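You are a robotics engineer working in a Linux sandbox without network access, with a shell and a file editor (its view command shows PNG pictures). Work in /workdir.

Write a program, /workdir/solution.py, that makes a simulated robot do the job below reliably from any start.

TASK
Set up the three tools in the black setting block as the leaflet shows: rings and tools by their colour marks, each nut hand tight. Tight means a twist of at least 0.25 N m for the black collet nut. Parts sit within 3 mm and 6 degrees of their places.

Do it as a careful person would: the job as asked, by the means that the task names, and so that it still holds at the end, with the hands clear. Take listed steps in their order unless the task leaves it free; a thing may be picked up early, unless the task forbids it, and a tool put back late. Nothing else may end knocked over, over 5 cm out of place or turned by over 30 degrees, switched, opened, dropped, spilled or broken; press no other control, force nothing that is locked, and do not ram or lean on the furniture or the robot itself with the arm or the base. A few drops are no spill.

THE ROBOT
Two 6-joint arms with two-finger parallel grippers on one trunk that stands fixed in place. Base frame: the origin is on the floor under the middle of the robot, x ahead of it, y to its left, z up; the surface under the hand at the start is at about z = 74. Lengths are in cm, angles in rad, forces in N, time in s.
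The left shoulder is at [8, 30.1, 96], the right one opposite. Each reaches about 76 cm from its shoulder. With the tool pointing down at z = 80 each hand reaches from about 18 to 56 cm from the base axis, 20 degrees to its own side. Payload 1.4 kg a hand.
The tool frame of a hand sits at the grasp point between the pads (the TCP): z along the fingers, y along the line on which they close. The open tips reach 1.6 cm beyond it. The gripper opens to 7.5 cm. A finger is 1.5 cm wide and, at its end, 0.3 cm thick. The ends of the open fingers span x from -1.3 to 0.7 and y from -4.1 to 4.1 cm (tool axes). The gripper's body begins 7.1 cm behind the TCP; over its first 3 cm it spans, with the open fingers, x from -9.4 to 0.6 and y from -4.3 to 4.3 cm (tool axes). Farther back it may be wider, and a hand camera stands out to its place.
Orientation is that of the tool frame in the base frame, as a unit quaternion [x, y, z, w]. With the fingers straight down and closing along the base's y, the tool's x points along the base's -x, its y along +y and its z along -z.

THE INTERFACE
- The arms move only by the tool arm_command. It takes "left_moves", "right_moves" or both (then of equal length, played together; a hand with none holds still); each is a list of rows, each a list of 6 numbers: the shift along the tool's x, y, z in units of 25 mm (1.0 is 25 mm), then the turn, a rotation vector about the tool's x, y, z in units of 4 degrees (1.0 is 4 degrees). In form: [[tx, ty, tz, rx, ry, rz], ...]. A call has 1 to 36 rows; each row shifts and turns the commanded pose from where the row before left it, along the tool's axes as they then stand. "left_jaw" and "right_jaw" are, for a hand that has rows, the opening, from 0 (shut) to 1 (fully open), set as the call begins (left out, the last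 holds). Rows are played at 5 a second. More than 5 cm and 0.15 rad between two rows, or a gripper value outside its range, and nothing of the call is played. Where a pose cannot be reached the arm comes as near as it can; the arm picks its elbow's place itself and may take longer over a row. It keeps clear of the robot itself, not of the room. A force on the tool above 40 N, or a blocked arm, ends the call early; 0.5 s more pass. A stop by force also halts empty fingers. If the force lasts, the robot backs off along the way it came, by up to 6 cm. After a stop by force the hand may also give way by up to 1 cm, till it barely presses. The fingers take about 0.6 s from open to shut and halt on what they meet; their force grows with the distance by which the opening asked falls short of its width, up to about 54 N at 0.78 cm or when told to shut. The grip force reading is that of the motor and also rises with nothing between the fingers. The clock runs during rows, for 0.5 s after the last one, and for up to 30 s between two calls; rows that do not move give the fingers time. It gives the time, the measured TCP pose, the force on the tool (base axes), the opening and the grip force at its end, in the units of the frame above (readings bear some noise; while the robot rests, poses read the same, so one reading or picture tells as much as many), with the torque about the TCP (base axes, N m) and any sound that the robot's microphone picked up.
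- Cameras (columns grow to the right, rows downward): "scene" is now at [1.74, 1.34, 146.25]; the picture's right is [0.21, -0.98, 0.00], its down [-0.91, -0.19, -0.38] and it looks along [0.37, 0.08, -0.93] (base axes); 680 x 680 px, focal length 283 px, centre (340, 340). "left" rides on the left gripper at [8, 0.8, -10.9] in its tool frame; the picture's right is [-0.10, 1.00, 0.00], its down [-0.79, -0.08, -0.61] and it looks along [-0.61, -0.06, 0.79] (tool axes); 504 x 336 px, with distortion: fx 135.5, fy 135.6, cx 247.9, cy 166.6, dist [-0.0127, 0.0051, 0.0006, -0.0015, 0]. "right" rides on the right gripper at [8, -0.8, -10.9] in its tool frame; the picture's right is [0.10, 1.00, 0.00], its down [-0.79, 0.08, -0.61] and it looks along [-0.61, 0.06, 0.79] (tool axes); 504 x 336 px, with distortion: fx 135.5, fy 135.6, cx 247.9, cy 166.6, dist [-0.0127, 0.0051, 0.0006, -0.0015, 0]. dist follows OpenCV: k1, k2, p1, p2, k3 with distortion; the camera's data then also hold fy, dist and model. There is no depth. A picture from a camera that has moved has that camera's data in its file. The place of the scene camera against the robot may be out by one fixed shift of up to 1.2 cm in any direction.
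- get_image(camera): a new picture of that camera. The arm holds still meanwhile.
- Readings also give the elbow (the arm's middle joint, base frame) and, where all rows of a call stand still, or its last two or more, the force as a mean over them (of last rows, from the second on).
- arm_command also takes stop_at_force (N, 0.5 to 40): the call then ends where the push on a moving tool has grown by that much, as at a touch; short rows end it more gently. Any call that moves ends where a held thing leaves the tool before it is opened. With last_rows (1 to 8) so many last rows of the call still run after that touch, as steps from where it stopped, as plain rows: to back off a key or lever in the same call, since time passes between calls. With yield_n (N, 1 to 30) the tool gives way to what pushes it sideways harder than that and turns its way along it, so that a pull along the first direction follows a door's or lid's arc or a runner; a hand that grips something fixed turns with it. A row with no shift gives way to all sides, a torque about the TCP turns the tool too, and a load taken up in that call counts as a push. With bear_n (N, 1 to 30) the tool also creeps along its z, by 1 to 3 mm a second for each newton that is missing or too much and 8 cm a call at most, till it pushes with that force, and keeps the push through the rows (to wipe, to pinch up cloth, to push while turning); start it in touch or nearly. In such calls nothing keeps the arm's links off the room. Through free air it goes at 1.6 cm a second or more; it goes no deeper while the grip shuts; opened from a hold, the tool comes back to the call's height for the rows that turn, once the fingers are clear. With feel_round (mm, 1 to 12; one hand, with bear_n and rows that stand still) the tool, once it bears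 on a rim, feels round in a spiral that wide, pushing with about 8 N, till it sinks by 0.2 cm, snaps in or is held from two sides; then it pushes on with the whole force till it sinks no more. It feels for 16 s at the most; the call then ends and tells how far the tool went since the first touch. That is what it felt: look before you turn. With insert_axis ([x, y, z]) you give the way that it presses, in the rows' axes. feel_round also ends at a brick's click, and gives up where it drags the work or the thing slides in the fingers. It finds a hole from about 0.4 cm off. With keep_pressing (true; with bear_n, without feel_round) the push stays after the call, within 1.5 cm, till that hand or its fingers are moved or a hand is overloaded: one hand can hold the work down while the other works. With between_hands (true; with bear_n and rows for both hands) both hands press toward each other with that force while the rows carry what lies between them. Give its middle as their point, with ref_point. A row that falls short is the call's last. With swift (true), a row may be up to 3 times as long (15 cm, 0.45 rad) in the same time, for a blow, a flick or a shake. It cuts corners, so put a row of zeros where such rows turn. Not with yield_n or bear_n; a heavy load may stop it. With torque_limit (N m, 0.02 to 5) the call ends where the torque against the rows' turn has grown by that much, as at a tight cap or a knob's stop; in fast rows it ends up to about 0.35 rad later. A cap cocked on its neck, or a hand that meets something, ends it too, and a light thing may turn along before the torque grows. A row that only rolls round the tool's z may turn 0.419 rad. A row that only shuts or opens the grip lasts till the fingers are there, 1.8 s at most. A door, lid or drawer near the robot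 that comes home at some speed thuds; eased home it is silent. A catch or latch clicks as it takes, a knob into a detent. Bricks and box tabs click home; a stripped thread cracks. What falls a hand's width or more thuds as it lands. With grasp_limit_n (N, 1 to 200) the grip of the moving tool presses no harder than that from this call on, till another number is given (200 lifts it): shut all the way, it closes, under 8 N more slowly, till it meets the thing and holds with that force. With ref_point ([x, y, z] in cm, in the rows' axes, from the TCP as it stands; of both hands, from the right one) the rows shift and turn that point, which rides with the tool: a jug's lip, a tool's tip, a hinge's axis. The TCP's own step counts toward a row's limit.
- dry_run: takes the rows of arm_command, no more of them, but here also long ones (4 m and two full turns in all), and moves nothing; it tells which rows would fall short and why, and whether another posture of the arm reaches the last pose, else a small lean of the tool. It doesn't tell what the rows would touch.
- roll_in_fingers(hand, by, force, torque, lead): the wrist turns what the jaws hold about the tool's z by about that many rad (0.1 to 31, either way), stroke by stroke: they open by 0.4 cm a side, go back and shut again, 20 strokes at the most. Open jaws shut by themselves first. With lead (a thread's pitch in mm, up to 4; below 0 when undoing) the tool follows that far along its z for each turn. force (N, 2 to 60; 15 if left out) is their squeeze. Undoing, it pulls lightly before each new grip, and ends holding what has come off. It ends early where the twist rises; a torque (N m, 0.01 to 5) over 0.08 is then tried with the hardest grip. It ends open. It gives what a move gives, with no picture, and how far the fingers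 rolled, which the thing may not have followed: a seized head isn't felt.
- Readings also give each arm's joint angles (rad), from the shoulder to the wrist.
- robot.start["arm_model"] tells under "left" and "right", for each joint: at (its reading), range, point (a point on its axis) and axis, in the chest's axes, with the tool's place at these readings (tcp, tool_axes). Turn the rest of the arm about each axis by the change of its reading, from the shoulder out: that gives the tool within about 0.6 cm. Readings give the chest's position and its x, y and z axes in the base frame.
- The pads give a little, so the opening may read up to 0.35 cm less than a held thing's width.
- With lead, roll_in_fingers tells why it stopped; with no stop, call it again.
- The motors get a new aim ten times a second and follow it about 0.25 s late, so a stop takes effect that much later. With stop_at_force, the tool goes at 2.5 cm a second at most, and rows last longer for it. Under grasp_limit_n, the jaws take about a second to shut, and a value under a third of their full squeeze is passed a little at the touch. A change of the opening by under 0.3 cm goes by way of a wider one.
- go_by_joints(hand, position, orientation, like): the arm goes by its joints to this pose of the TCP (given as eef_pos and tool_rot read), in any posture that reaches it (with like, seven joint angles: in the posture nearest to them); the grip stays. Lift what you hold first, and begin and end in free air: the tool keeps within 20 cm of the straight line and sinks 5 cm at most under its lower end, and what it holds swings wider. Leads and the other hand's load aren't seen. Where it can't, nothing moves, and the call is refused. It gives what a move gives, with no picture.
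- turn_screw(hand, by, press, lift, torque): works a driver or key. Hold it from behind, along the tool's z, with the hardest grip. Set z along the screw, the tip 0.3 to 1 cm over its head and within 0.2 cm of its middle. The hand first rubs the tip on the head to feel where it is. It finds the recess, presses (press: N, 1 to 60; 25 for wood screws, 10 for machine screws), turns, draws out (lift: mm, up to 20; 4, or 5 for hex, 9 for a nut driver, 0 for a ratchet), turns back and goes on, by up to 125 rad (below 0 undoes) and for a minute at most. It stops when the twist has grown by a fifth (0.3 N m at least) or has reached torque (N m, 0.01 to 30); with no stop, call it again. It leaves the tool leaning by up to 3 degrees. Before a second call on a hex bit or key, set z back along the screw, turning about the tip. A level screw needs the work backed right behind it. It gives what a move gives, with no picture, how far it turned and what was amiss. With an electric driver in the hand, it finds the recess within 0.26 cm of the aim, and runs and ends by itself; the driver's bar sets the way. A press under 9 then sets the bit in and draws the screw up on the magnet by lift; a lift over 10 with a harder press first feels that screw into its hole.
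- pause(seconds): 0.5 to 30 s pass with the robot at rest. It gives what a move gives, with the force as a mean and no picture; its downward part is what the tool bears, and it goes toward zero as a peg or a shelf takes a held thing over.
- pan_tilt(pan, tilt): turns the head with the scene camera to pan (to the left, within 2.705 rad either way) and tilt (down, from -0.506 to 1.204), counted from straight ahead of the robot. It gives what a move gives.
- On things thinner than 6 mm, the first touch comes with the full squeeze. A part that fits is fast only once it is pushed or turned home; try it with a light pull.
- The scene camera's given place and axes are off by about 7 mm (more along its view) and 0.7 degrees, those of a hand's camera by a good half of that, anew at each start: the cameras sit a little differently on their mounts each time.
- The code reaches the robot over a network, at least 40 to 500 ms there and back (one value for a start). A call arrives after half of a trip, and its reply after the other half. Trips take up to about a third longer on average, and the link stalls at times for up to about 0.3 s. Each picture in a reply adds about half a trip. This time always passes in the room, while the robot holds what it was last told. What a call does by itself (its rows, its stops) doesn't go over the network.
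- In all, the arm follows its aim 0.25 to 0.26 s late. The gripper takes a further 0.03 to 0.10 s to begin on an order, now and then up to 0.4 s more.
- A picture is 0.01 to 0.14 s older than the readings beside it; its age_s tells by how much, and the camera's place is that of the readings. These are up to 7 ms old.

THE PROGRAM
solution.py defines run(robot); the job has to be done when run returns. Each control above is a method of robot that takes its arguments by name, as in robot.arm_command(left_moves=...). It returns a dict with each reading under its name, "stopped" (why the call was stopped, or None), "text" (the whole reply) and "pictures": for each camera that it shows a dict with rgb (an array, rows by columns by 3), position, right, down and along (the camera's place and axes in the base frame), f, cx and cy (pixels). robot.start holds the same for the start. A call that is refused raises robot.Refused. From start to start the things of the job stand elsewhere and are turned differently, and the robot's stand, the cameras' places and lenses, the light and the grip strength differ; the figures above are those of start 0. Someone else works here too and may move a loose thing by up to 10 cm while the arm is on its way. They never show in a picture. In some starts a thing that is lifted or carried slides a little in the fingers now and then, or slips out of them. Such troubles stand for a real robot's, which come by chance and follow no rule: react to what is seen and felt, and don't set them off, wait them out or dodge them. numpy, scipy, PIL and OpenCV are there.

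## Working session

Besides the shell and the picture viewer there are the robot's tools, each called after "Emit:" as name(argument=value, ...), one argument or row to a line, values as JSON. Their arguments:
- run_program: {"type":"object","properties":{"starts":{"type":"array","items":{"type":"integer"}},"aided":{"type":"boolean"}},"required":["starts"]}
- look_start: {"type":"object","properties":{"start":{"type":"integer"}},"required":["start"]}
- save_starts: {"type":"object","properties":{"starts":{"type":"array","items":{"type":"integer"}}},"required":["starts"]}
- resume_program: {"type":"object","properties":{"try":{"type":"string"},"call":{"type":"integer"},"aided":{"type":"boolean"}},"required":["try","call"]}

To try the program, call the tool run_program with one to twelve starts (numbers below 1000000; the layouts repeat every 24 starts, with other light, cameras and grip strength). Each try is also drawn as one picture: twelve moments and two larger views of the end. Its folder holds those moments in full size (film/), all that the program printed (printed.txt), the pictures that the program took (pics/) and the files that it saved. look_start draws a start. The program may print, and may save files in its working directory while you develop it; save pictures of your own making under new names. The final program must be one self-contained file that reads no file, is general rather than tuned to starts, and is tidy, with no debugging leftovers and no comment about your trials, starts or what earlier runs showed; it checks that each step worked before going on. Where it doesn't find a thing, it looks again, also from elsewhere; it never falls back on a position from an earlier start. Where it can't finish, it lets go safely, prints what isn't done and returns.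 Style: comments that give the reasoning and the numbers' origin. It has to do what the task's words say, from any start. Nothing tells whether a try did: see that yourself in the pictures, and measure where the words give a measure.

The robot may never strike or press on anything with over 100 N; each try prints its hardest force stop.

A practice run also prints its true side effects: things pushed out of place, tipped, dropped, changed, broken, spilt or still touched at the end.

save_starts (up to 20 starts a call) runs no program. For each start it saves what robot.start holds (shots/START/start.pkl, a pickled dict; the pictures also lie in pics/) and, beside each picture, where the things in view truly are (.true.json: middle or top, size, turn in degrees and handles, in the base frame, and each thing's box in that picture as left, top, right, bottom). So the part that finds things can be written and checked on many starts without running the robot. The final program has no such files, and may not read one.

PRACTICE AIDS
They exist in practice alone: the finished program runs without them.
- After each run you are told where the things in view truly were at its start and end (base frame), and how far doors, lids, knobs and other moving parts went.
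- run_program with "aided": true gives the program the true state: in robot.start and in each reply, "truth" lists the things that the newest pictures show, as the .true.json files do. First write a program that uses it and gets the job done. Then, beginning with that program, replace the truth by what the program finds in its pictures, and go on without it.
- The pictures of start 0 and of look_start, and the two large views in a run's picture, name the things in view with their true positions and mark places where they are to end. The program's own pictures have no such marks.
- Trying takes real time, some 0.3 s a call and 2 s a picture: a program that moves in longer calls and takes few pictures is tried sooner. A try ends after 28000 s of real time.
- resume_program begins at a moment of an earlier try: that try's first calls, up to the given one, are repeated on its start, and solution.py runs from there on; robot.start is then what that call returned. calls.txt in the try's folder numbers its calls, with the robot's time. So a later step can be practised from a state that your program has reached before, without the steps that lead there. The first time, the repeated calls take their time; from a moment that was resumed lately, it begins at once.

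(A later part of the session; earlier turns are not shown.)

```bash
cd /workdir && cat src/b_see.py
```

```text
# ---------------------------------------------------------------------------------------------
# Pictures, and fitting outlines to their edges

WOOD = np.array([1.24, 1.0, 0.74], np.float32)   # every picture is balanced to give the bench this colour
DARK, BRIGHT = (-1, -1, -1), (1, 1, 1)


def sample(image, uv):
    """The image's channels at these pixels."""
    flat = np.clip(uv, -9.0, 999.0).astype(np.float32).reshape(-1, 2)
    n, width = len(flat), 1000                                          # remap takes maps of limited size only
    grid = np.concatenate([flat, np.zeros((width - n % width, 2), np.float32)]).reshape(-1, width, 2)
    out = cv2.remap(image, grid, None, cv2.INTER_LINEAR, borderMode=cv2.BORDER_REPLICATE)
    return out.reshape(-1, image.shape[2])[:n].reshape(uv.shape[:-1] + image.shape[2:])


class Shot:
    """One picture with its camera. `C` is the camera's pose (axes: right, down, along)."""

    def __init__(self, picture):
        self.C = pose(np.array([picture[k] for k in ("right", "down", "along")]).T, picture["position"])
        self.focal = np.array([picture["f"], picture.get("fy", picture["f"])])
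        self.centre = np.array([picture["cx"], picture["cy"]]) - 0.5    # pixel middles lie at whole numbers
        self.dist = picture.get("dist")
        self.image = cv2.GaussianBlur(np.asarray(picture["rgb"], np.float32), (0, 0), 0.6)
        self.clear = np.ones(self.image.shape[:2], bool)                # False where the robot hides the room
        self.softened, self.materials = {}, None

    def hide(self, pieces):
        """Mask convex pieces that stand between the camera and the room."""
        mask = np.zeros(self.clear.shape, np.uint8)
        for P in pieces:
            if ((P - self.C[:3, 3]) @ self.C[:3, 2] > 0.3).all():
                cv2.fillConvexPoly(mask, cv2.convexHull(np.clip(self.project(P), -2000, 2000).astype(np.int32)), 1)
        self.clear = self.clear & (cv2.dilate(mask, np.ones((5, 5))) == 0)

    def balance(self):
        """Take out the camera's brightness and colour cast, by the wood that fills most of the bench."""
        x, y = np.meshgrid(np.arange(28.0, 76.0, 1.5), np.arange(-60.0, 60.0, 1.5))
        P = np.c_[x.ravel(), y.ravel(), np.full(x.size, TABLE)]
        rgb = self.sample(self.project(P[self.sees(P)])) if self.sees(P).any() else np.zeros((0, 3))
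        wood = rgb[(rgb[:, 0] > 1.25 * rgb[:, 2]) & (rgb[:, 0] < 2.6 * rgb[:, 2]) & (rgb[:, 1] > 25)]
        level = np.median(wood, axis=0) if len(wood) > 30 else self.image.mean() * WOOD
        self.image *= (WOOD / level).astype(np.float32)

    def project(self, P, C=None):
        C = self.C if C is None else C
        X = (np.asarray(P, float) - C[:3, 3]) @ C[:3, :3]
        z = np.maximum(X[..., 2], 1e-2)
        x, y = X[..., 0] / z, X[..., 1] / z
        if self.dist is not None:
            k1, k2, p1, p2 = self.dist[:4]
            r2 = np.minimum(x * x + y * y, 6.0)
            g = 1 + k1 * r2 + k2 * r2 * r2
            x, y = (x * g + 2 * p1 * x * y + p2 * (r2 + 2 * np.minimum(x * x, 6.0)),
                    y * g + 2 * p2 * x * y + p1 * (r2 + 2 * np.minimum(y * y, 6.0)))
        return np.stack([x, y], axis=-1) * self.focal + self.centre

    def open_at(self, uv, margin=3):
        h, w = self.clear.shape
        u, v = uv[..., 0], uv[..., 1]
        inside = (u > margin) & (u < w - 1 - margin) & (v > margin) & (v < h - 1 - margin)
        return inside & self.clear[np.clip(v, 0, h - 1).astype(int), np.clip(u, 0, w - 1).astype(int)]

    def sees(self, P, C=None):
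        C = self.C if C is None else C
        return self.open_at(self.project(P, C)) & ((P - C[:3, 3]) @ C[:3, 2] > 1.0)

    def sample(self, uv, blur=0):
        if blur and blur not in self.softened:
            self.softened[blur] = cv2.GaussianBlur(self.image, (0, 0), blur)
        return sample(self.softened[blur] if blur else self.image, uv)


class Outline:
    """Points on the edges of a model, each with the edge's direction, the way out of the thing, and
    the colour by which the thing differs from what lies beyond (zero: either way round)."""

    def __init__(self):
        self.P, self.along, self.out, self.step = (np.zeros((0, 3)) for _ in range(4))

    def add(self, P, along, out, step):
        step = np.asarray(step, float)
        step = step / np.maximum(np.linalg.norm(step, axis=-1, keepdims=True), 1e-9)
        for name, value in zip(("P", "along", "out", "step"), (P, along, out, step)):
            setattr(self, name, np.vstack([getattr(self, name), np.broadcast_to(value, np.shape(P))]))

    def line(self, a, b, n, out, step):
        a, b = np.array(a, float), np.array(b, float)
        share = 0.07 + 0.86 * (np.arange(n) + 0.5) / n                  # corners are blurred: keep off them
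        self.add(a + np.outer(share, b - a), (b - a) / np.linalg.norm(b - a), out, step)

    def keep(self, mask):
        self.P, self.along, self.out, self.step = self.P[mask], self.along[mask], self.out[mask], self.step[mask]
        return self

    def placed(self, T):
        other = Outline()
        other.add(apply(T, self.P), self.along @ T[:3, :3].T, self.out @ T[:3, :3].T, self.step)
        return other

    def drawn(self, shot, C=None):
        """Pixel, outward normal and visibility of each point."""
        uv = shot.project(self.P, C)
        t = shot.project(self.P + 0.05 * self.along, C) - uv
        normal = t[:, ::-1] * [-1, 1] / (np.linalg.norm(t, axis=1, keepdims=True) + 1e-9)
        outward = ((shot.project(self.P + 0.05 * self.out, C) - uv) * normal).sum(axis=1)
        return uv, normal * np.where(outward < 0, -1, 1)[:, None], shot.sees(self.P, C)

    def contrast(self, difference):
        """How well colour differences across the edges (points on the first axis) agree with the model."""
        step = self.step.reshape((len(self.P),) + (1,) * (difference.ndim - 2) + (3,))
        return np.where(step.any(axis=-1), (difference * step).sum(axis=-1), np.linalg.norm(difference, axis=-1))

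    def match(self, shot, C, reach):
        """The strongest fitting edge within `reach` px across each point: indices, pixels, normals."""
        uv, normal, ok = self.drawn(shot, C)
        offsets = np.arange(-reach - 1, reach + 1.01, 0.5)
        across = uv[:, None] + offsets[:, None] * normal[:, None]
        side = 0.8 * (normal[:, ::-1] * [-1, 1])[:, None]
        profile = (shot.sample(across - side) + shot.sample(across) + shot.sample(across + side)) / 3
        g, offsets = self.contrast(profile[:, :-2] - profile[:, 2:]), offsets[1:-1]
        best = np.argmax((g * (1 - 0.3 * (offsets / reach) ** 2))[:, 1:-1], axis=1) + 1
        a, b, c = (g[np.arange(len(g)), best + k] for k in (-1, 0, 1))
        shift = offsets[best] + 0.25 * (a - c) / np.minimum(a - 2 * b + c, -1e-6)
        ok &= (b > 0.03) & (b >= a) & (b >= c)                          # 0.03 is about twice the grain
        return np.nonzero(ok)[0], (uv + shift[:, None] * normal)[ok], normal[ok]


def robust_fit(residuals, x, mean, information, scale, sigma=0.7, rounds=3):
    """Gauss-Newton on pixel residuals with Cauchy weights and a Gaussian prior. Neighbouring edge points
    err together, so `sigma` is set well above the 0.25 px by which they scatter."""
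    for _ in range(rounds):
        r = residuals(x)
        J = np.array([(residuals(x + 1e-4 * e) - r) / 1e-4 for e in np.eye(len(x))]).T
        weight = 1 / (1 + (r / scale) ** 2) / sigma ** 2
        H = J.T @ (J * weight[:, None]) + information
        x = x - np.linalg.solve(H, J.T @ (weight * r) + information @ (x - mean))
    return x, np.linalg.inv(H), residuals(x)


def fit_camera(shot, outline, C0, covariance):
    """Fit a camera's pose to an outline, from the belief C0 with that covariance.
    Returns the nudge, its covariance, and the share of the visible points that lie on an edge."""
    information = np.linalg.inv(covariance)
    uv, normal, visible = outline.drawn(shot, C0)
    if visible.sum() < 12:
        return np.zeros(6), covariance, 0.0

    def refine(x, reaches):
        for reach in reaches:
            index, found, n = outline.match(shot, nudged(C0, x), reach)
            x, cov, r = robust_fit(
                lambda v: ((shot.project(outline.P[index], nudged(C0, v)) - found) * n).sum(axis=1),
                x, np.zeros(6), information, reach / 4)
        return x, cov, (np.abs(r) < 0.8).sum() / max(shot.sees(outline.P, nudged(C0, x)).sum(), 12)

    draws = np.random.default_rng(0).standard_normal((1500, 6)) @ np.linalg.cholesky(covariance).T
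    spread = np.mean([np.median(np.abs(shot.project(outline.P[visible], nudged(C0, x)) - uv[visible]))
                      for x in draws[:10]])
    if spread < 1.0:
        return refine(np.zeros(6), (4, 2, 2))
    # Too unsure for a local search: score poses drawn from the belief on a blurred picture first.
    scores = []
    for x in draws:
        p = shot.project(outline.P, nudged(C0, x))
        g = outline.contrast(shot.sample(p - 2.5 * normal, 2.0) - shot.sample(p + 2.5 * normal, 2.0))
        scores.append(np.clip(g, -0.2, 0.2)[shot.open_at(p)].sum())
    starts = [np.zeros(6)] + list(draws[np.argsort(scores)[-5:]])
    return max((refine(x, (7, 4, 3, 2, 2)) for x in starts), key=lambda fit: fit[2])


# The setting block and the bench round it, measured in hand-camera pictures. Origin: on the bench
# under the middle bore. The block is bolted down with its length along y, the red place on the left.
COLOURS = ("red", "yellow", "green")
BORE_Y = {"red": 10.0, "yellow": 0.0, "green": -10.0}
BLOCK_TOP = 4.0
PAINT = {"red": (0.85, 0.35, 0.35), "yellow": (0.75, 0.65, 0.1), "green": (0.3, 0.85, 0.4)}


def ring_of(n):
    angle = np.linspace(0, 2 * np.pi, n, endpoint=False)
    return np.c_[np.cos(angle), np.sin(angle), np.zeros(n)]


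def bench_outline(origin, eye, empty=COLOURS):
    """The fixed edges that a camera at `eye` can see; `empty` names the bores that hold nothing."""
    x, y, z = eye - origin
    o = Outline()
    for colour, m in BORE_Y.items():
        if x < -6.0:
            for s in (1, -1):
                o.line((-4.13, m + 2.57 * s, 1.2), (-4.13, m + 2.57 * s, 3.66), 4, s * EY, PAINT[colour])
            for h, s in ((1.2, -1), (3.66, 1)):
                o.line((-4.13, m - 2.57, h), (-4.13, m + 2.57, h), 7, s * EZ, PAINT[colour])
        if colour in empty:
            u = ring_of(20)
            u = u[np.abs(u[:, 0]) < 0.75]                               # the rest lies behind the lugs
            o.add(2.37 * u + (0, m, BLOCK_TOP), np.cross(EZ, u), u, DARK)
    if x < 3.9:
        for a, b in ((-14, -12), (-7.5, -2.5), (2.5, 7.5), (12, 14)):
            o.line((3.91, a, 4.04), (3.91, b, 4.04), 4, EX + EZ, DARK)
    if x < -4.8:
        o.line((-4.81, -16.4, 0), (-4.81, 16.4, 0), 30, -EX - EZ, DARK)
    for s in (1, -1):
        if y * s > 16.4:
            o.line((-4.8, 16.41 * s, 0), (4.8, 16.41 * s, 0), 8, s * EY, DARK)
        if 14.5 - y * s > 0.9 * (z - BLOCK_TOP):
            o.line((-0.8, 14.48 * s, 4.04), (3.9, 14.48 * s, 4.04), 6, s * EY + EZ, DARK)
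        for tape in (40.89, -40.99):                                    # the yellow tapes, 1.9 cm wide
            o.line((-22, tape + 0.96 * s, 0), (30, tape + 0.96 * s, 0), 24, s * EY, (0.1, 0.25, -1))
    if x > -23.5:
        o.line((-24.54, -70, 0), (-24.54, 70, 0), 50, -EX, (1, 0.5, -0.3))   # the bench's front edge
    return o.placed(pose(p=origin))


def leaflet_outline():
    """The leaflet, from the middle of its lower edge: 42 cm wide, it rises 26.5 cm over a depth of 14.6."""
    o = Outline()
    o.line((0, -21, 0.1), (0, 21, 0.1), 30, -EX - EZ, (0.2, 0.5, 1))
    o.line((14.6, -21, 26.5), (14.6, 21, 26.5), 20, EX + EZ, (1, 1, 0.3))
    for s in (1, -1):
        o.line((0, 21 * s, 0.1), (14.6, 21 * s, 26.5), 24, s * EY, BRIGHT)
    return o


def slide(outline, shots, middle, reach, turns=(0.0,)):
    """Where on the bench an outline fits best, within `reach` (x, y) of a point."""
    shifts = np.mgrid[-reach[0]:reach[0]:0.6, -reach[1]:reach[1]:0.6, 0:1].reshape(3, -1).T
    scores = np.zeros((len(turns), len(shifts)))
    for k, turn in enumerate(turns):
        placed = outline.placed(pose(about(2, turn), middle))
        for shot in shots:
            uv, across = shot.project(placed.P[:, None] + shifts), 2.0 * placed.drawn(shot)[1][:, None]
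            g = placed.contrast(shot.sample(uv - across, 1.5) - shot.sample(uv + across, 1.5))
            scores[k] += (np.clip(g, -0.2, 0.2) * shot.open_at(uv)).sum(axis=0)
    k, best = np.unravel_index(np.argmax(scores), scores.shape)
    return pose(about(2, turns[k]), middle + shifts[best])


def find_block(shot):
    """Where the block's origin lies, by sliding the bench's outline over the scene picture."""
    middle = np.array([55.0, 0.0, TABLE])
    return slide(bench_outline(np.zeros(3), shot.C[:3, 3] - middle), [shot], middle, (20, 40))[:3, 3]
```

```bash
cd /workdir && cat src/d_parts.py
```

```text
# ---------------------------------------------------------------------------------------------
# The parts

MATERIALS = ("mirror", "grey", "dark", "gold") + COLOURS + ("wood",)
NOTHING = -1


def materials(shot):
    """How much each pixel looks like each material, 0 to 1. The bounds lie between the values that the
    surfaces show in balanced pictures: wood has a redness of 0.2 and a blueness of -0.28, steel 0.07 and -0.03.
    Upright steel mirrors the bench and has no look of its own."""
    def ramp(x, none, full):
        return np.clip((x - none) / (full - none), 0, 1)

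    if shot.materials is None:
        rgb = np.log(shot.image + 0.06)
        light, red, blue = rgb.mean(axis=-1), rgb[..., 0] - rgb[..., 1], rgb[..., 2] - rgb[..., 1]
        warm = ramp(abs(red - 0.23), 0.3, 0.15)
        shot.materials = np.stack([
            np.zeros_like(light),
            ramp(abs(blue), 0.22, 0.09) * ramp(abs(red - 0.07), 0.25, 0.12) * ramp(light, -1.0, -0.5),
            ramp(light, -0.3, -1.0) * ramp(abs(red - 0.12), 0.45, 0.3) * ramp(abs(blue + 0.15), 0.55, 0.35),
            ramp(blue, -0.35, -0.6) * warm,
            ramp(red, 0.35, 0.7) * ramp(blue, -0.7, -0.4),
            ramp(blue, -0.45, -0.8) * warm,
            ramp(red, 0.0, -0.35) * ramp(blue, 0.0, -0.2),
            ramp(abs(blue + 0.3), 0.17, 0.09) * ramp(abs(red - 0.2), 0.12, 0.06) * ramp(light, -1.1, -0.7)], axis=-1)
    return shot.materials


class Shape:
    """A turned part. Its profile runs from the foot up the outside and down the bore, as (radius,
    height, material up to the next corner); it was measured in close pictures. `tip` is how far above
    the foot the fingertips end, `seat` the foot's height over the bench in its place, and `gates`
    the heights at which it may catch on the way there. `lying` is the foot's height and the axis' tilt when it has toppled."""

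    FINE = 0.025

    def __init__(self, name, step, profile, width, tip, seat, gates, lying, sure,
                 weight=0.5, squeeze=40, colour=None, flats=np.inf):
        self.name, self.step, self.colour, self.flats, self.sure = name, step, colour, flats, sure
        self.width, self.tip, self.seat, self.gates, self.lying = width, tip, seat, gates, lying
        self.weight, self.squeeze = weight, squeeze
        self.corners = np.array([corner[:2] for corner in profile])
        self.material = np.array([MATERIALS.index(corner[2]) for corner in profile] + [NOTHING])
        self.radius, self.height = self.corners.max(axis=0)
        self.opening = width + 2.0
        self.hover = max(self.height - tip + 1.5, 3.5)                  # from this far up the fingers clear its top
        self.sides = list(zip(self.corners, np.roll(self.corners, -1, axis=0)))
        # The section as a picture: each cell inside holds the number of the nearest side.
        grid = np.stack(np.meshgrid(np.arange(0, self.radius + 0.1, self.FINE),
                                    np.arange(0, self.height + 0.1, self.FINE)), axis=-1)
        inside = cv2.fillPoly(np.zeros(grid.shape[:2], np.uint8), [np.round(self.corners / self.FINE).astype(np.int32)], 1)
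        away = [np.linalg.norm(a + np.clip((grid - a) @ (b - a) / np.sum((b - a) ** 2), 0.02, 0.98)[..., None] * (b - a)
                               - grid, axis=-1) + 9 * (a[0] == b[0] == 0) for a, b in self.sides]
        self.section = np.where(inside, np.argmin(away, axis=0), NOTHING)
        self.skin = np.vstack([self.circle(*(a + (b - a) * share), 0.35) for a, b in self.sides
                               for share in np.linspace(0, 1, int(np.linalg.norm(b - a) / 0.5) + 1, endpoint=False)])

    def grasp(self, heading, lean):
        """The tool's pose in the part's axes. The part's axis crosses the pads 0.7 cm from their ends, or
        1.1 cm where the part is tall enough."""
        R, pad = attitude(heading, lean), np.array([-0.1, 0, 0.9 if self.height < 5 else 0.5])
        corners = np.array([(x, 0, z) for z, back, _ in FINGER[:3] for x in (0.6, -back)]) - pad
        return pose(R, np.multiply.outer(self.tip - (R[..., 2, :] @ corners.T).min(axis=-1), EZ) - R @ pad)

    def circle(self, r, z, spacing):
        P = r * ring_of(int(2 * np.pi * r / spacing) + 1) + z * EZ
        P[:, 1] = np.clip(P[:, 1], -self.flats, self.flats)
        return P

    def side_at(self, P):
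        """The side nearest to each point that lies inside the part."""
        rows, columns = self.section.shape
        r = np.minimum(np.hypot(P[..., 0], P[..., 1]) / self.FINE + 0.5, columns - 1).astype(int)
        z = np.clip(P[..., 2] / self.FINE + 0.5, -1, rows - 1)
        side, across = np.where(z < 0, NOTHING, self.section[z.astype(int), r]), np.abs(P[..., 1]) - self.flats
        return np.where(across > 0, NOTHING, np.where(across > -0.06, np.minimum(side, 0), side))   # flats are as side 0

    def first_hit(self, eye, P):
        """Follow the rays from the eye through the points: the side that each meets, and how far past its point."""
        ray = (P - eye) / np.linalg.norm(P - eye, axis=1, keepdims=True)
        reach = np.hypot(self.radius, self.height / 2)
        depth = ((self.height / 2 * EZ - P) * ray).sum(axis=1)[:, None] + np.arange(-reach, reach, 0.06)
        sides = self.side_at((P[:, None] + depth[..., None] * ray[:, None]).astype(np.float32))
        rows, first = np.arange(len(P)), np.argmax(sides != NOTHING, axis=1)
        return sides[rows, first], np.where(sides[rows, first] == NOTHING, np.inf, depth[rows, first])

    def outline(self, T, shot):
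        """The rims and limbs that the picture shows of the part at pose T, with the materials on their two sides."""
        eye, points, along = apply(inv(T), shot.C[:3, 3]), [], []
        for (r0, z0), (r1, z1) in self.sides:
            if r0 > 0.45:
                P = self.circle(r0, z0, 0.3)
                points.append(P)
                along.append(np.roll(P, -1, axis=0) - np.roll(P, 1, axis=0))
            cosine = (r0 + (r1 - r0) * (eye[2] - z0) / (z1 - z0)) / np.hypot(*eye[:2]) if z1 - z0 > 0.45 else 2.0
            for turn in (1, -1) * bool(abs(cosine) < 1):
                u = about(2, np.arctan2(eye[1], eye[0]) + turn * np.arccos(cosine))[:, 0]
                if max(r0, r1) * abs(u[1]) < self.flats:
                    share = np.arange(0.15, z1 - z0 - 0.1, 0.25) / (z1 - z0)
                    points.append(np.outer(r0 + (r1 - r0) * share, u) + np.outer(z0 + (z1 - z0) * share, EZ))
                    along.append(np.tile((r1 - r0) * u + (z1 - z0) * EZ, (len(share), 1)))
        P, along = np.vstack(points), np.vstack(along)
        along /= np.linalg.norm(along, axis=1, keepdims=True)
        out = np.cross(along, P - eye)
        out /= np.linalg.norm(out, axis=1, keepdims=True)
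        (a, depth_a), (b, depth_b) = self.first_hit(eye, P - 0.1 * out), self.first_hit(eye, P + 0.1 * out)
        swap = (depth_b < depth_a) & ((a == NOTHING) | (self.material[b] != 0)) | (self.material[a] == 0) & (b != NOTHING)
        a, b, out[swap] = np.where(swap, b, a), np.where(swap, a, b), -out[swap]
        ok = (self.material[a] != self.material[b]) & (np.minimum(depth_a, depth_b) > -0.7)
        ok &= shot.sees(apply(T, P))
        outline = Outline()
        outline.add(P[ok], along[ok], out[ok], (0, 0, 0))
        return outline.placed(T), np.maximum(self.material[np.c_[a, b][ok]], 0)


def tool(name, colour, head, width, lying):
    shank = [(0, 0, "mirror"), (0.58, 0, "mirror"), (0.58, 4.05, colour)]
    return Shape(name, "tool", shank + head, width, 5.5, 8.4, (12.3, 11.8), lying, 0.27, colour=colour)


SHAPES = [
    Shape("collet chuck", "chuck",
          [(0, 0, "mirror"), (2.2, 0, "mirror"), (2.3, 3.2, "mirror"), (3.12, 3.2, "mirror"), (3.15, 5.75, "grey"),
           (2.0, 5.8, "mirror"), (2.0, 8.1, "grey"), (1.57, 8.1, "grey"), (1.55, 9.75, "grey"), (1.22, 9.78, "dark"),
           (0.9, 7.4, "dark"), (0, 7.4, "dark")], 4.0, 6.05, 1.0, (4.0, 2.4), (2.65, 90), 0.16, 6.6, 200, flats=2.65),
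    Shape("spring collet", "collet",
          [(0.55, 0, "mirror"), (0.9, 0, "mirror"), (1.25, 2.5, "mirror"), (1.2, 3.1, "grey"), (1.05, 3.4, "grey"),
           (0.58, 3.35, "dark")], 2.5, 2.05, 8.4, (10.8,), (0.85, 82), 0.38),
    Shape("collet nut", "nut",
          [(1.6, 0, "dark"), (2.1, 0, "dark"), (2.1, 1.8, "dark"), (1.95, 1.85, "dark"), (1.87, 2.3, "dark"),
           (0.9, 2.3, "dark"), (0.9, 1.8, "dark"), (1.6, 1.8, "dark")], 4.2, 0.45, 10.75, (11.8,), (2.1, 90), 0.31, 1.0),
    tool("twist drill", "red", [(0.58, 5.55, "gold"), (0.48, 11.1, "gold"), (0, 11.4, "gold")], 1.2, (0.58, 90)),
    tool("countersink", "yellow", [(0.58, 5.7, "dark"), (1.2, 6.1, "dark"), (1.25, 7.2, "dark"), (0, 8.5, "dark")],
         2.5, (0.55, 83)),
    tool("edge finder", "green", [(0.58, 5.65, "dark"), (0.85, 5.7, "dark"), (0.85, 8.6, "dark"), (0.2, 8.8, "mirror"),
                                  (0.2, 10.4, "mirror"), (0.4, 10.8, "mirror"), (0, 11.2, "mirror")], 1.7, (0.55, 87)),
] + [Shape(c + " ring", "ring", [(2.1, 0, c), (2.65, 0, c), (2.6, 1.36, c), (2.12, 1.4, c)],
           5.3, 0.2, 6.8, (10.8, 9.1), (2.65, 90), 0.33, 0.1, 25, c) for c in COLOURS]
CHUCK, COLLET, NUT = SHAPES[:3]
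STEPS = ("chuck", "ring", "collet", "nut", "tool")                       # the leaflet's order


def evidence(shape, T, shots, nudges=np.zeros((1, 6))):
    """For each small move of the part about its middle: how well the two sides of its outline show the
    materials that they should (-1 to 1). Also the weight of what is in view."""
    middle, total, weight = apply(T, shape.height / 2 * EZ), np.zeros(len(nudges)), 0.0
    for shot in shots:
        sharpness = shot.focal[0] / np.linalg.norm(middle - shot.C[:3, 3])          # px per cm
        if sharpness < 2.5:
            continue
        outline, sides = shape.outline(T, shot)
        outline, sides = outline.keep(sides[:, 0] > 0), sides[sides[:, 0] > 0]
        if not len(sides):
            continue
        across = max(1.1, 0.16 * sharpness) * outline.drawn(shot)[1][:, None]
        uv = shot.project(outline.P[:, None] + nudges[:, 3:] + np.cross(nudges[:, :3], (outline.P - middle)[:, None]))
        step = sample(materials(shot), uv - across) - sample(materials(shot), uv + across)
        rows = np.arange(len(sides))
        g = (step[rows, :, sides[:, 0]] - step[rows, :, sides[:, 1]]) / (1 + (sides[:, 1:] > 0))
        total, weight = total + min(sharpness, 8) * g.sum(axis=0), weight + min(sharpness, 8) * len(g)
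    return total / max(weight, 60.0), weight


def moved(shape, T, x):
    """The pose after a turn x[:3] about the part's middle and a shift x[3:]."""
    half = pose(p=shape.height / 2 * EZ)
    return nudged(T @ half, x) @ inv(half)


def search(shape, T, shots, spread, rounds=(1.0, 0.35)):
    """The best of poses drawn round T, in narrowing rounds. The columns of `spread` are the ways the pose may be off."""
    draws = np.random.default_rng(1).uniform(-1.7, 1.7, (300, spread.shape[1]))
    draws[0] = 0
    for scale in rounds:
        nudges = scale * draws @ spread.T
        scores = evidence(shape, T, shots, nudges)[0]
        T = moved(shape, T, nudges[np.argmax(scores)])
    return T, scores.max()


def fit_part(shape, T, shots, spread, reaches=(3, 2, 2)):
    """Fit the outline to the pictures' edges. Returns the pose and the share of the points that lie on an edge."""
    x, information, share = np.zeros(spread.shape[1]), np.eye(spread.shape[1]), 0.0
    for reach in reaches:
        at, seen, count = moved(shape, T, spread @ x), [], 0
        for shot in shots:
            outline = shape.outline(at, shot)[0]
            if len(outline.P):
                index, found, normal = outline.match(shot, shot.C, reach)
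                seen.append((shot, apply(inv(at), outline.P[index]), found, normal))
                count += len(outline.P)
        if count < 10:
            return T, 0.0
        x, _, r = robust_fit(lambda v: np.concatenate([
            ((shot.project(apply(moved(shape, T, spread @ v), P)) - found) * normal).sum(axis=1)
            for shot, P, found, normal in seen]), x, np.zeros(len(x)), information, reach / 3, sigma=1.5)
        share = (np.abs(r) < 1.0).sum() / count
    return moved(shape, T, spread @ x), share


def freedom(**ways):
    """A `spread` from named ways in the base frame: turns rx, ry, rz (rad) and shifts x, y, z (cm)."""
    return np.array([size * np.eye(6)[("rx", "ry", "rz", "x", "y", "z").index(way)] for way, size in ways.items()]).T


def settled(shape, T, shots, doubt):
    """A resting part's pose, fitted from a guess that is off by about `doubt` (cm), and the evidence for it."""
    upright = abs(T[2, 2]) > 0.9
    ways = dict(x=doubt, y=doubt) if upright else dict(x=doubt, y=doubt, rz=0.3 * doubt)
    if shape.step == "tool" and upright:
        ways["z"] = 0.2                                                 # the tool stand's holes have a floor
    T, score = search(shape, T, shots, freedom(**ways))
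    if score > 0.7 * shape.sure:
        if shape is CHUCK and upright:
            turns = spun(T, np.radians(np.arange(-90, 90, 10)))
            T, ways["rz"] = max(turns, key=lambda U: evidence(shape, U, shots)[0][0]), 0.3
        T = fit_part(shape, T, shots, 0.6 * freedom(**ways))[0]
        score = max(score, evidence(shape, T, shots)[0][0])
    return T, score


def centred(hold):
    """A pose in tool axes as the closed pads leave it: the part's axis lies midway between them."""
    axis = hold[:3, 2] * (1, 0, 1)
    return pose(rot(np.cross(hold[:3, 2], axis / np.linalg.norm(axis))) @ hold[:3, :3], hold[:3, 3] * (1, 0, 1))


def in_hand(shape, T, hold, shot):
    """A held part's pose in tool axes, and the evidence for it. It can slide between the pads and swing about them."""
    def ways(slide, swing):
        pivot = np.r_[T[:3, 1], np.cross(T[:3, 1], apply(T @ hold, shape.height / 2 * EZ) - apply(T, 0.8 * EZ))]
        return np.array([slide * np.r_[0, 0, 0, T[:3, 0]], slide * np.r_[0, 0, 0, T[:3, 2]], swing * pivot]).T

    fits = [fit_part(shape, T @ hold, [shot], ways(0.12, 0.06)),
            fit_part(shape, search(shape, T @ hold, [shot], ways(0.45, 0.17), (1.0, 0.5, 0.2))[0], [shot], ways(0.2, 0.1))]
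    scores = [evidence(shape, U, [shot])[0][0] + share for U, share in fits]
    best = int(scores[1] > scores[0] + 0.12)                            # a slide has to show clearly
    return inv(T) @ fits[best][0], scores[best]
```

```bash
cd /workdir && cat src/e_bench.py src/f_plan.py
```

```text
# ---------------------------------------------------------------------------------------------
# What stands on the bench

class Part:
    def __init__(self, shape, T):
        self.shape, self.T = shape, T
        self.place = None                     # the colour of the place where it sits
        self.turned, self.tight = 0.0, False  # of a nut

    @property
    def done(self):
        return self.place is not None and self.shape.colour in (None, self.place)


class Volume:
    """What the pictures show at each point of the space over the bench: the mean look of each material, and
    whether any of them sees bare wood through the point."""

    X, Y, Z, STEP = np.arange(21.0, 88.0, 0.5), np.arange(-72.0, 72.0, 0.5), np.arange(0.5, 12.0, 1.0), 0.5

    def __init__(self, shots):
        self.shots = shots
        P = np.stack(np.meshgrid(self.X, self.Y, TABLE + self.Z, indexing="ij"), axis=-1).astype(np.float32)
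        total, count = np.zeros(P.shape[:3] + (len(MATERIALS),), np.float32), np.zeros(P.shape[:3], np.float32)
        bare = np.zeros(P.shape[:3], np.float32)
        for shot in shots:
            sharpness = shot.focal[0] / np.linalg.norm(P - shot.C[:3, 3], axis=-1)
            near = (sharpness > 2.3) & ((P - shot.C[:3, 3]) @ shot.C[:3, 2] > 1.0)
            uv = shot.project(P[near])
            weight, look = shot.open_at(uv) * sharpness[near], sample(materials(shot), uv)
            total[near] += weight[:, None] * look
            count[near] += weight
            bare[near] = np.maximum(bare[near], look[:, -1] * (weight > 0))
        self.look = np.ascontiguousarray((total / np.maximum(count, 1.0)[..., None]).transpose(3, 2, 0, 1))
        self.covered = (count[..., 0] > 0) & ((bare[..., 0] < 0.5) | (self.look[-1, 0] < 0.2))

    def response(self, shape, rest):
        """For each place on the bench, how much more the part's surfaces show there than round about."""
        P = shape.skin[np.abs(shape.first_hit(apply(inv(rest), (-25, 0, TABLE + 60)), shape.skin)[1]) < 0.15]
        material = shape.material[shape.side_at(P)]
        P = apply(rest, P)
        total, kinds = 0.0, set(material[material > 0])
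        for kind in kinds:
            level = np.clip(P[material == kind, 2] - TABLE, 0, len(self.Z) - 1).astype(int)
            cell = np.round(P[material == kind, :2] / self.STEP).astype(int) + 16
            for z in set(level):
                kernel = np.zeros((33, 33), np.float32)
                np.add.at(kernel, tuple(cell[level == z].T), 1 / len(level) / len(kinds))
                total = total + cv2.filter2D(self.look[kind, z], -1, kernel)
        return total - cv2.GaussianBlur(total, (0, 0), 4.0)

    def proposals(self, shape, rests):
        """Poses at which the part may rest in one of these ways, the likeliest first."""
        responses = np.array([self.response(shape, rest) for rest in rests])
        best = responses.max(axis=0)
        peaks = np.argwhere((best == cv2.dilate(best, np.ones((7, 7)))) & (best > 0.03))
        return [shifted(rests[np.argmax(responses[:, i, j])], (self.X[i], self.Y[j], 0))
                for i, j in sorted(peaks, key=lambda peak: -best[tuple(peak)])]

    def nearest(self, point):
        """The five pictures that show this point best."""
        return sorted((shot for shot in self.shots if shot.sees(point[None])[0]),
                      key=lambda shot: np.linalg.norm(point - shot.C[:3, 3]) / shot.focal[0])[:5]


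def rests(shape, upright):
    """Poses over the origin in which the part can rest on the bench."""
    if upright:
        return [pose(p=TABLE * EZ)]
    height, tilt = shape.lying
    turned = attitude(np.radians(np.arange(0, 360, 22.5)), np.radians(180 - tilt))
    return [pose(R, (TABLE + height) * EZ - shape.height / 2 * R[:, 2] * (1, 1, 0)) for R in turned]


CELL, CORNER = 0.4, np.array([10.0, -85.0])
GRID = np.mgrid[CORNER[0]:95:CELL, CORNER[1]:85:CELL, 0:1][..., 0].transpose(1, 2, 0)


def cells(P):
    index = np.clip(np.round((P[..., :2] - CORNER) / CELL), 0, np.subtract(GRID.shape[:2], 1)).astype(int)
    return index[..., 0], index[..., 1]


class Space:
    """Distances from what stands on the bench, given its heights: one plan view for each level."""

    LEVELS = np.r_[0:7:0.5, 7:21:1.0, 21:28:2.0].astype(np.float32)

    def __init__(self, height):
        self.away = CELL * np.dstack([cv2.distanceTransform(np.uint8(height <= low), cv2.DIST_L2, 5).clip(0, 99)
                                      for low in self.LEVELS[:-1]])

    def gap(self, T, balls):
        """The least clearance of these balls at each tool pose. Fingers may come 1 cm nearer to the bare bench."""
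        P = apply(T, balls[:, :3]).astype(np.float32)
        z = P[..., 2] - TABLE
        squares = self.away[cells(P)] ** 2 + np.maximum(z[..., None] - self.LEVELS[1:], 0) ** 2
        return (np.minimum(np.sqrt(squares.min(axis=-1)), z + (balls[:, 3] < 0.9)) - balls[:, 3]).min(axis=-1)


class Bench:
    def __init__(self, origin):
        self.origin, self.parts = origin, []
        self.fixed, self.clutter = None, None

    def seat(self, shape, colour):
        """A part's pose in its place. The chuck's flats face the lugs, which stand ahead of and behind the bore."""
        return pose(about(2, np.pi / 2), self.origin + (0, BORE_Y[colour], shape.seat))

    def stack(self, colour):
        return sorted((part for part in self.parts if part.place == colour), key=lambda part: STEPS.index(part.shape.step))

    def has(self, step, colour):
        return any(part.shape.step == step and part.done for part in self.stack(colour))

    def outline(self, eye):
        return bench_outline(self.origin, eye, [colour for colour in COLOURS if not self.stack(colour)])

    def furniture(self, shots):
        """Heights of the block, the leaflet, and the leaflets of the work places on either side."""
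        def sheet(depth):
            return np.clip(depth * 26.5 / 14.6 + 0.5, 0, 26.5)

        leaflet = slide(leaflet_outline(), shots, self.origin + (11, 0, 0), (7, 12), np.radians(np.arange(-7.5, 8, 2.5)))
        x, y, _ = np.moveaxis(GRID - self.origin, -1, 0)
        depth, across, _ = np.moveaxis(apply(inv(leaflet), GRID), -1, 0)
        block, lugs = (abs(x) < 4.1) & (abs(y) < 14.5), (abs(x) > 2.4) & (abs((y + 5) % 10 - 5) < 1.9)
        return np.max([1.5 * ((abs(x) < 4.9) & (abs(y) < 16.5)), block * (4.0 + 1.4 * lugs),
                       sheet(depth) * (abs(across) < 21.2) * (depth < 19.5), sheet(x - 12) * (abs(y) > 54)], axis=0)

    def heights(self, parts):
        height = np.zeros(GRID.shape[:2], np.float32)
        for part in parts:
            P = apply(part.T, part.shape.skin)
            np.maximum.at(height, cells(P), P[:, 2] - TABLE)
        return cv2.morphologyEx(height, cv2.MORPH_CLOSE, np.ones((3, 3)))

    def space(self, without=(), built=False):
        """The room without these parts; `built`: as it will be once the chucks have their nuts on."""
        parts = [part for part in self.parts if part not in without]
        parts += [Part(shape, self.seat(shape, colour)) for shape in (CHUCK, NUT) for colour in COLOURS if built]
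        return Space(np.max([self.fixed, self.clutter, self.heights(parts)], axis=0))

    def find(self, volume, shape, count, upright):
        """Add up to `count` parts of one shape: the proposals in free places whose outlines fit best."""
        taken, found = cv2.dilate(np.maximum(self.fixed, self.heights(self.parts)), np.ones((3, 3))) > 0, []
        for T in volume.proposals(shape, rests(shape, upright)):
            middle = apply(T, shape.height / 2 * EZ)
            if taken[cells(middle)] or not -24.5 < middle[0] - self.origin[0] < 33:
                continue
            found.append(settled(shape, T, volume.nearest(middle), 0.45))
            sure = sum(score > 1.15 * shape.sure for _, score in found)
            if len(found) >= (3 + 2 * count if sure >= count else 30):
                break
        chosen = []
        for T, score in sorted(found, key=lambda fit: -fit[1]):
            if score > shape.sure and all(np.linalg.norm(T[:2, 3] - part.T[:2, 3]) > 1.8 * shape.radius for part in chosen):
                chosen.append(Part(shape, T))
        self.parts += chosen[:count]

    def lacking(self, shape):
        return (1 if shape.colour else 3) - sum(part.shape is shape for part in self.parts)

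    def take_in(self, shots):
        """Find all loose parts anew, and whatever else lies about."""
        if self.fixed is None:
            self.fixed = self.furniture(shots[::2])
        volume = Volume(shots)
        self.parts = [part for part in self.parts if part.place]
        for upright in (True, False):
            for shape in sorted(SHAPES, key=lambda shape: -shape.height * shape.radius):
                if self.lacking(shape):
                    self.find(volume, shape, self.lacking(shape), upright)
        # Whatever else hides the wood is clutter. Between the tapes the tool stand, 3 cm high, is the
        # tallest; the neighbouring work places have parts of up to 6.2 cm.
        at = (GRID[..., :2] - (volume.X[0], volume.Y[0]))[..., ::-1] / volume.STEP
        covered = cv2.remap(np.uint8(volume.covered), at.astype(np.float32), None, cv2.INTER_NEAREST) > 0
        known = np.maximum(self.fixed, self.heights(part for part in self.parts if part.shape.step != "tool"))
        x, y, _ = np.moveaxis(GRID - self.origin, -1, 0)
        covered &= (cv2.dilate(known, np.ones((5, 5))) == 0) & (abs(abs(y) - 41) > 1.5) & (x > -23)
        self.clutter = cv2.morphologyEx(np.uint8(covered), cv2.MORPH_OPEN, np.ones((2, 2))) * np.where(abs(y) < 41, 3.0, 6.5)


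# ---------------------------------------------------------------------------------------------
# Choosing grasps and ways

LEANS = np.radians(np.r_[0, 10, 18, 25, 30:66:3])
HEADINGS = np.radians(np.arange(-180, 180, 10))
CARRY_GAP = 2.2                               # cm; the tool strays by about 1 cm on the way


def strain(arm, T, rise, space, opening):
    """A cost for each tool pose, also to be reached from `rise` above. It grows near the joints' ends, with a
    bent wrist and near other things, and is infinite where the pose can't be had."""
    q = arm.joints(T)
    room = np.minimum(leeway(q), leeway(arm.joints(raised(T, rise))) + 0.03)
    gap = np.full(room.shape, -9.0)
    gap[room > 0.06] = space.gap(T[room > 0.06], hand_balls(arm.hand, opening))
    cost = (6 * np.maximum(0.35 - room, 0) + 4 * np.maximum(1.4 - gap, 0) ** 2
            + 0.5 * (q[..., 4] - np.pi / 2) ** 2 + 0.1 * q[..., 5] ** 2)
    return np.where(gap > -0.4, cost, np.inf)                          # the balls are oversize by that much


def spins(shape):
    """The turns about its axis that leave a part the same, in steps of HEADINGS."""
    return (0, len(HEADINGS) // 2) if shape is CHUCK else range(len(HEADINGS))


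def rise_over(shape, goal):
    """How high over its goal a part is brought before it is lowered."""
    return max(shape.gates[0] - shape.seat + 1.5, shape.hover) if goal[2, 3] > TABLE + 0.5 else shape.hover


class Move:
    """One carry of a part: with which arm and grasp, to which pose, and to which colour's place (None: the bench)."""

    def __init__(self, cost, part, arm, grasp, goal, place):
        self.cost, self.part, self.arm, self.grasp, self.goal, self.place = cost, part, arm, grasp, goal, place


class Planner:
    """Rates the ways of taking one part from pose to pose, in the room that the other things leave."""

    STOPOVER = 5.0                            # the cost of setting the part down and taking it anew

    def __init__(self, bench, arms, part):
        self.bench, self.arms, self.part, self.shape = bench, arms, part, part.shape
        self.grasps = self.shape.grasp(HEADINGS, LEANS[:, None])
        self.spaces = {}
        self.from_here = self.taking(part.T, part.place)

    def space(self, place):
        if place not in self.spaces:
            self.spaces[place] = self.bench.space([self.part] + (self.bench.stack(place) if place else []))
        return self.spaces[place]

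    def table(self, T, space, rise):
        """The strain of each arm, lean and heading, with the part at T."""
        return np.array([strain(arm, T @ self.grasps, rise, space, self.shape.opening) for arm in self.arms])

    def taking(self, T, place):
        """At a lean of some 20 degrees the camera has both the part and the block in view."""
        return self.table(T, self.space(place), self.shape.hover) + (LEANS[:, None] - 0.35) ** 2

    def putting(self, T, place):
        """The strain at the best of the spins that the goal allows."""
        table = self.table(T, self.space(place), rise_over(self.shape, T))
        return np.min([np.roll(table, k, axis=-1) for k in spins(self.shape)], axis=0)

    def move(self, costs, goal, place):
        arm, lean, heading = np.unravel_index(np.argmin(costs), costs.shape)
        return Move(costs.min(), self.part, self.arms[arm], self.grasps[lean, heading], goal, place)

    def stopovers(self):
        """Where the part can wait for another grasp: on a free patch of the bench, or, a tool, in an empty chuck."""
        if self.shape.step == "tool":
            yield from ((self.bench.seat(self.shape, colour), colour) for colour in COLOURS
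                        if any(part.shape is NUT for part in self.bench.stack(colour)[-1:]))
            if self.shape.width < 2:                                    # the slim ones don't stand on their own
                return
        ahead = GRID[..., 0] - self.bench.origin[0]
        free = self.space(None).away[..., 0] * (ahead > -20) * (ahead < 0)
        for _ in range(8):
            at = np.unravel_index(np.argmax(np.minimum(free, 7) - 0.06 * abs(GRID[..., 1])), free.shape)
            if free[at] > self.shape.radius + 2:
                turns = (0, np.pi / 3, -np.pi / 3) if self.shape is CHUCK else (0,)
                yield from ((pose(about(2, turn), GRID[at] + TABLE * EZ), None) for turn in turns)
            free = free * (np.linalg.norm(GRID - GRID[at], axis=-1) > 6)

    def detour(self, colour):
        """The best move to a stopover on the way to this colour's place."""
        last = self.putting(self.bench.seat(self.shape, colour), colour)
        moves = [self.move(self.from_here + self.putting(T, place) + (self.taking(T, place) + last).min() + self.STOPOVER,
                           T, place) for T, place in self.stopovers() if place != colour]
        return min(moves, key=lambda move: move.cost, default=self.move(last + np.inf, None, None))

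    def toward(self, colour):
        """The next move toward this colour's place."""
        seat = self.bench.seat(self.shape, colour)
        direct = self.move(self.from_here + self.putting(seat, colour), seat, colour)
        return direct if direct.cost < self.STOPOVER + 1 else min(direct, self.detour(colour), key=lambda move: move.cost)

    def walled_in(self):
        """Whether the chucks, once set up, will be in the way of taking this part."""
        later = self.table(self.part.T, self.bench.space([self.part], built=True), self.shape.hover)
        return later.min() > self.from_here.min() + 3


def next_move(bench, arms, step):
    """The move to make next in this step of the leaflet, or None when the step is done."""
    todo = [colour for colour in COLOURS if not bench.has(step, colour)]
    if not todo:
        return None
    if step == "chuck" and len(todo) == 3:    # what stands behind the block is fetched while it still can be
        for part in sorted(bench.parts, key=lambda part: part.shape is CHUCK):
            planner = Planner(bench, arms, part) if part.T[0, 3] > bench.origin[0] else None
            if planner and planner.walled_in():
                moves = map(planner.toward, todo) if part.shape is CHUCK else [planner.detour(part.shape.colour or "yellow")]
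                move = min(moves, key=lambda move: move.cost)
                if np.isfinite(move.cost):
                    return move
    planners = [Planner(bench, arms, part) for part in bench.parts if part.shape.step == step and not part.done]
    moves = {(i, j): planner.toward(colour) for i, planner in enumerate(planners)
             for j, colour in enumerate(todo)
             if planner.shape.colour in (None, colour) and all(part.done for part in bench.stack(colour))}
    costs = np.full((len(planners), len(todo)), 999.0)
    for pair, move in moves.items():
        costs[pair] = min(move.cost, 99)
    shared_out = [moves[pair] for pair in zip(*linear_sum_assignment(costs)) if costs[pair] < 99]
    if not shared_out:
        raise Trouble("no %s in sight and reach for the %s place" % (step, todo[0]))
    # A tool that has to wait in another's chuck goes first, and on from there at once.
    return min(shared_out, key=lambda move: move.cost - 50 * any(
        place not in (None, move.part.shape.colour or place) for place in (move.place, move.part.place)))


def paced(arm, vias):
    """Rows of readings through the vias: at most 3.2 cm and 0.1 rad a row, with corners and ends rounded off."""
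    rows = [vias[0]] * 5
    for a, b in zip(vias, vias[1:]):
        T = arm.roughly(np.linspace(a, b, 9))
        way = np.linalg.norm(np.diff(T[:, :3, 3], axis=0), axis=1).max()
        turn = np.linalg.norm(rotvec(T[1:, :3, :3] @ T[:-1, :3, :3].swapaxes(1, 2)), axis=1).max()
        rows += list(np.linspace(a, b, int(np.ceil(max(8 * way / 3.2, 8 * turn / 0.1, np.abs(b - a).max() / 0.13))) + 1)[1:])
    rows = np.array(rows + [vias[-1]] * 4)
    return sum(weight * rows[k:len(rows) - 4 + k] for k, weight in enumerate((0.1, 0.25, 0.3, 0.25, 0.1)))[1:]


def lifted(arm, q, height, inward):
    """The posture with the tool brought up to this height and drawn toward the shoulder, further if it must."""
    T = arm.roughly(q)
    toward = (SHOULDER[arm.hand] - T[:3, 3]) * (1, 1, 0)
    pulls = np.outer(inward + np.arange(0, 12, 1.0), toward / np.linalg.norm(toward))
    options = arm.joints(shifted(raised(T, max(height - T[2, 3], 0)), pulls))
    good = leeway(options) > min(0.1, leeway(q) - 0.01)
    return options[np.argmax(good)] if good.any() else q


def find_way(arm, goal, space, balls):
    """The lowest way from the arm's posture to the goal posture that keeps clear. Near its ends, where things
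    may be closer anyway, the clearance only has to grow."""
    start, best = arm.wanted, (-np.inf, None)
    lowest = min(arm.roughly(start)[2, 3], arm.roughly(goal)[2, 3])
    for inward in (0, 7, 15):
        for height in np.arange(lowest, max(112, lowest + 1), 2.5):
            rows = paced(arm, [start, lifted(arm, start, height, inward), lifted(arm, goal, height, inward), goal])
            ends = np.vstack([start, rows])
            T = arm.roughly(np.linspace(ends[:-1], ends[1:], 3, axis=1).reshape(-1, 6))
            gap, P = space.gap(T, balls), T[:, :3, 3]
            wanted = np.minimum(CARRY_GAP, np.minimum(*(gap[k] - 0.4 + 0.25 * np.linalg.norm(P - P[k], axis=1) for k in (0, -1))))
            if (gap >= wanted).all():
                return rows
            best = max(best, ((gap - wanted).min(), rows), key=lambda way: way[0])
    if best[0] < -1.0:
        raise Trouble("no clear way for the %s arm" % arm.hand)
    return best[1]


def best_stroke(arms, foot, space, leans):
    """The arm, the lean, and the first and last heading with which a nut can be turned furthest at a time."""
    strokes = []
    for arm in arms:
        grips = shifted(NUT.grasp(HEADINGS, leans[:, None]), foot)
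        for lean, costs in zip(leans, strain(arm, grips, 0.5, space, NUT.opening)):
            for k in range(len(HEADINGS)):
                n = int(np.cumprod(costs[k:k + 19] < 2.6).sum())
                if n > 3:
                    strokes.append((n - 2 * costs[k:k + n].mean(), arm, lean, HEADINGS[k + n - 1], HEADINGS[k]))
    if not strokes:
        raise Trouble("no arm can turn the nut")
    return max(strokes, key=lambda stroke: stroke[0])[1:]
```

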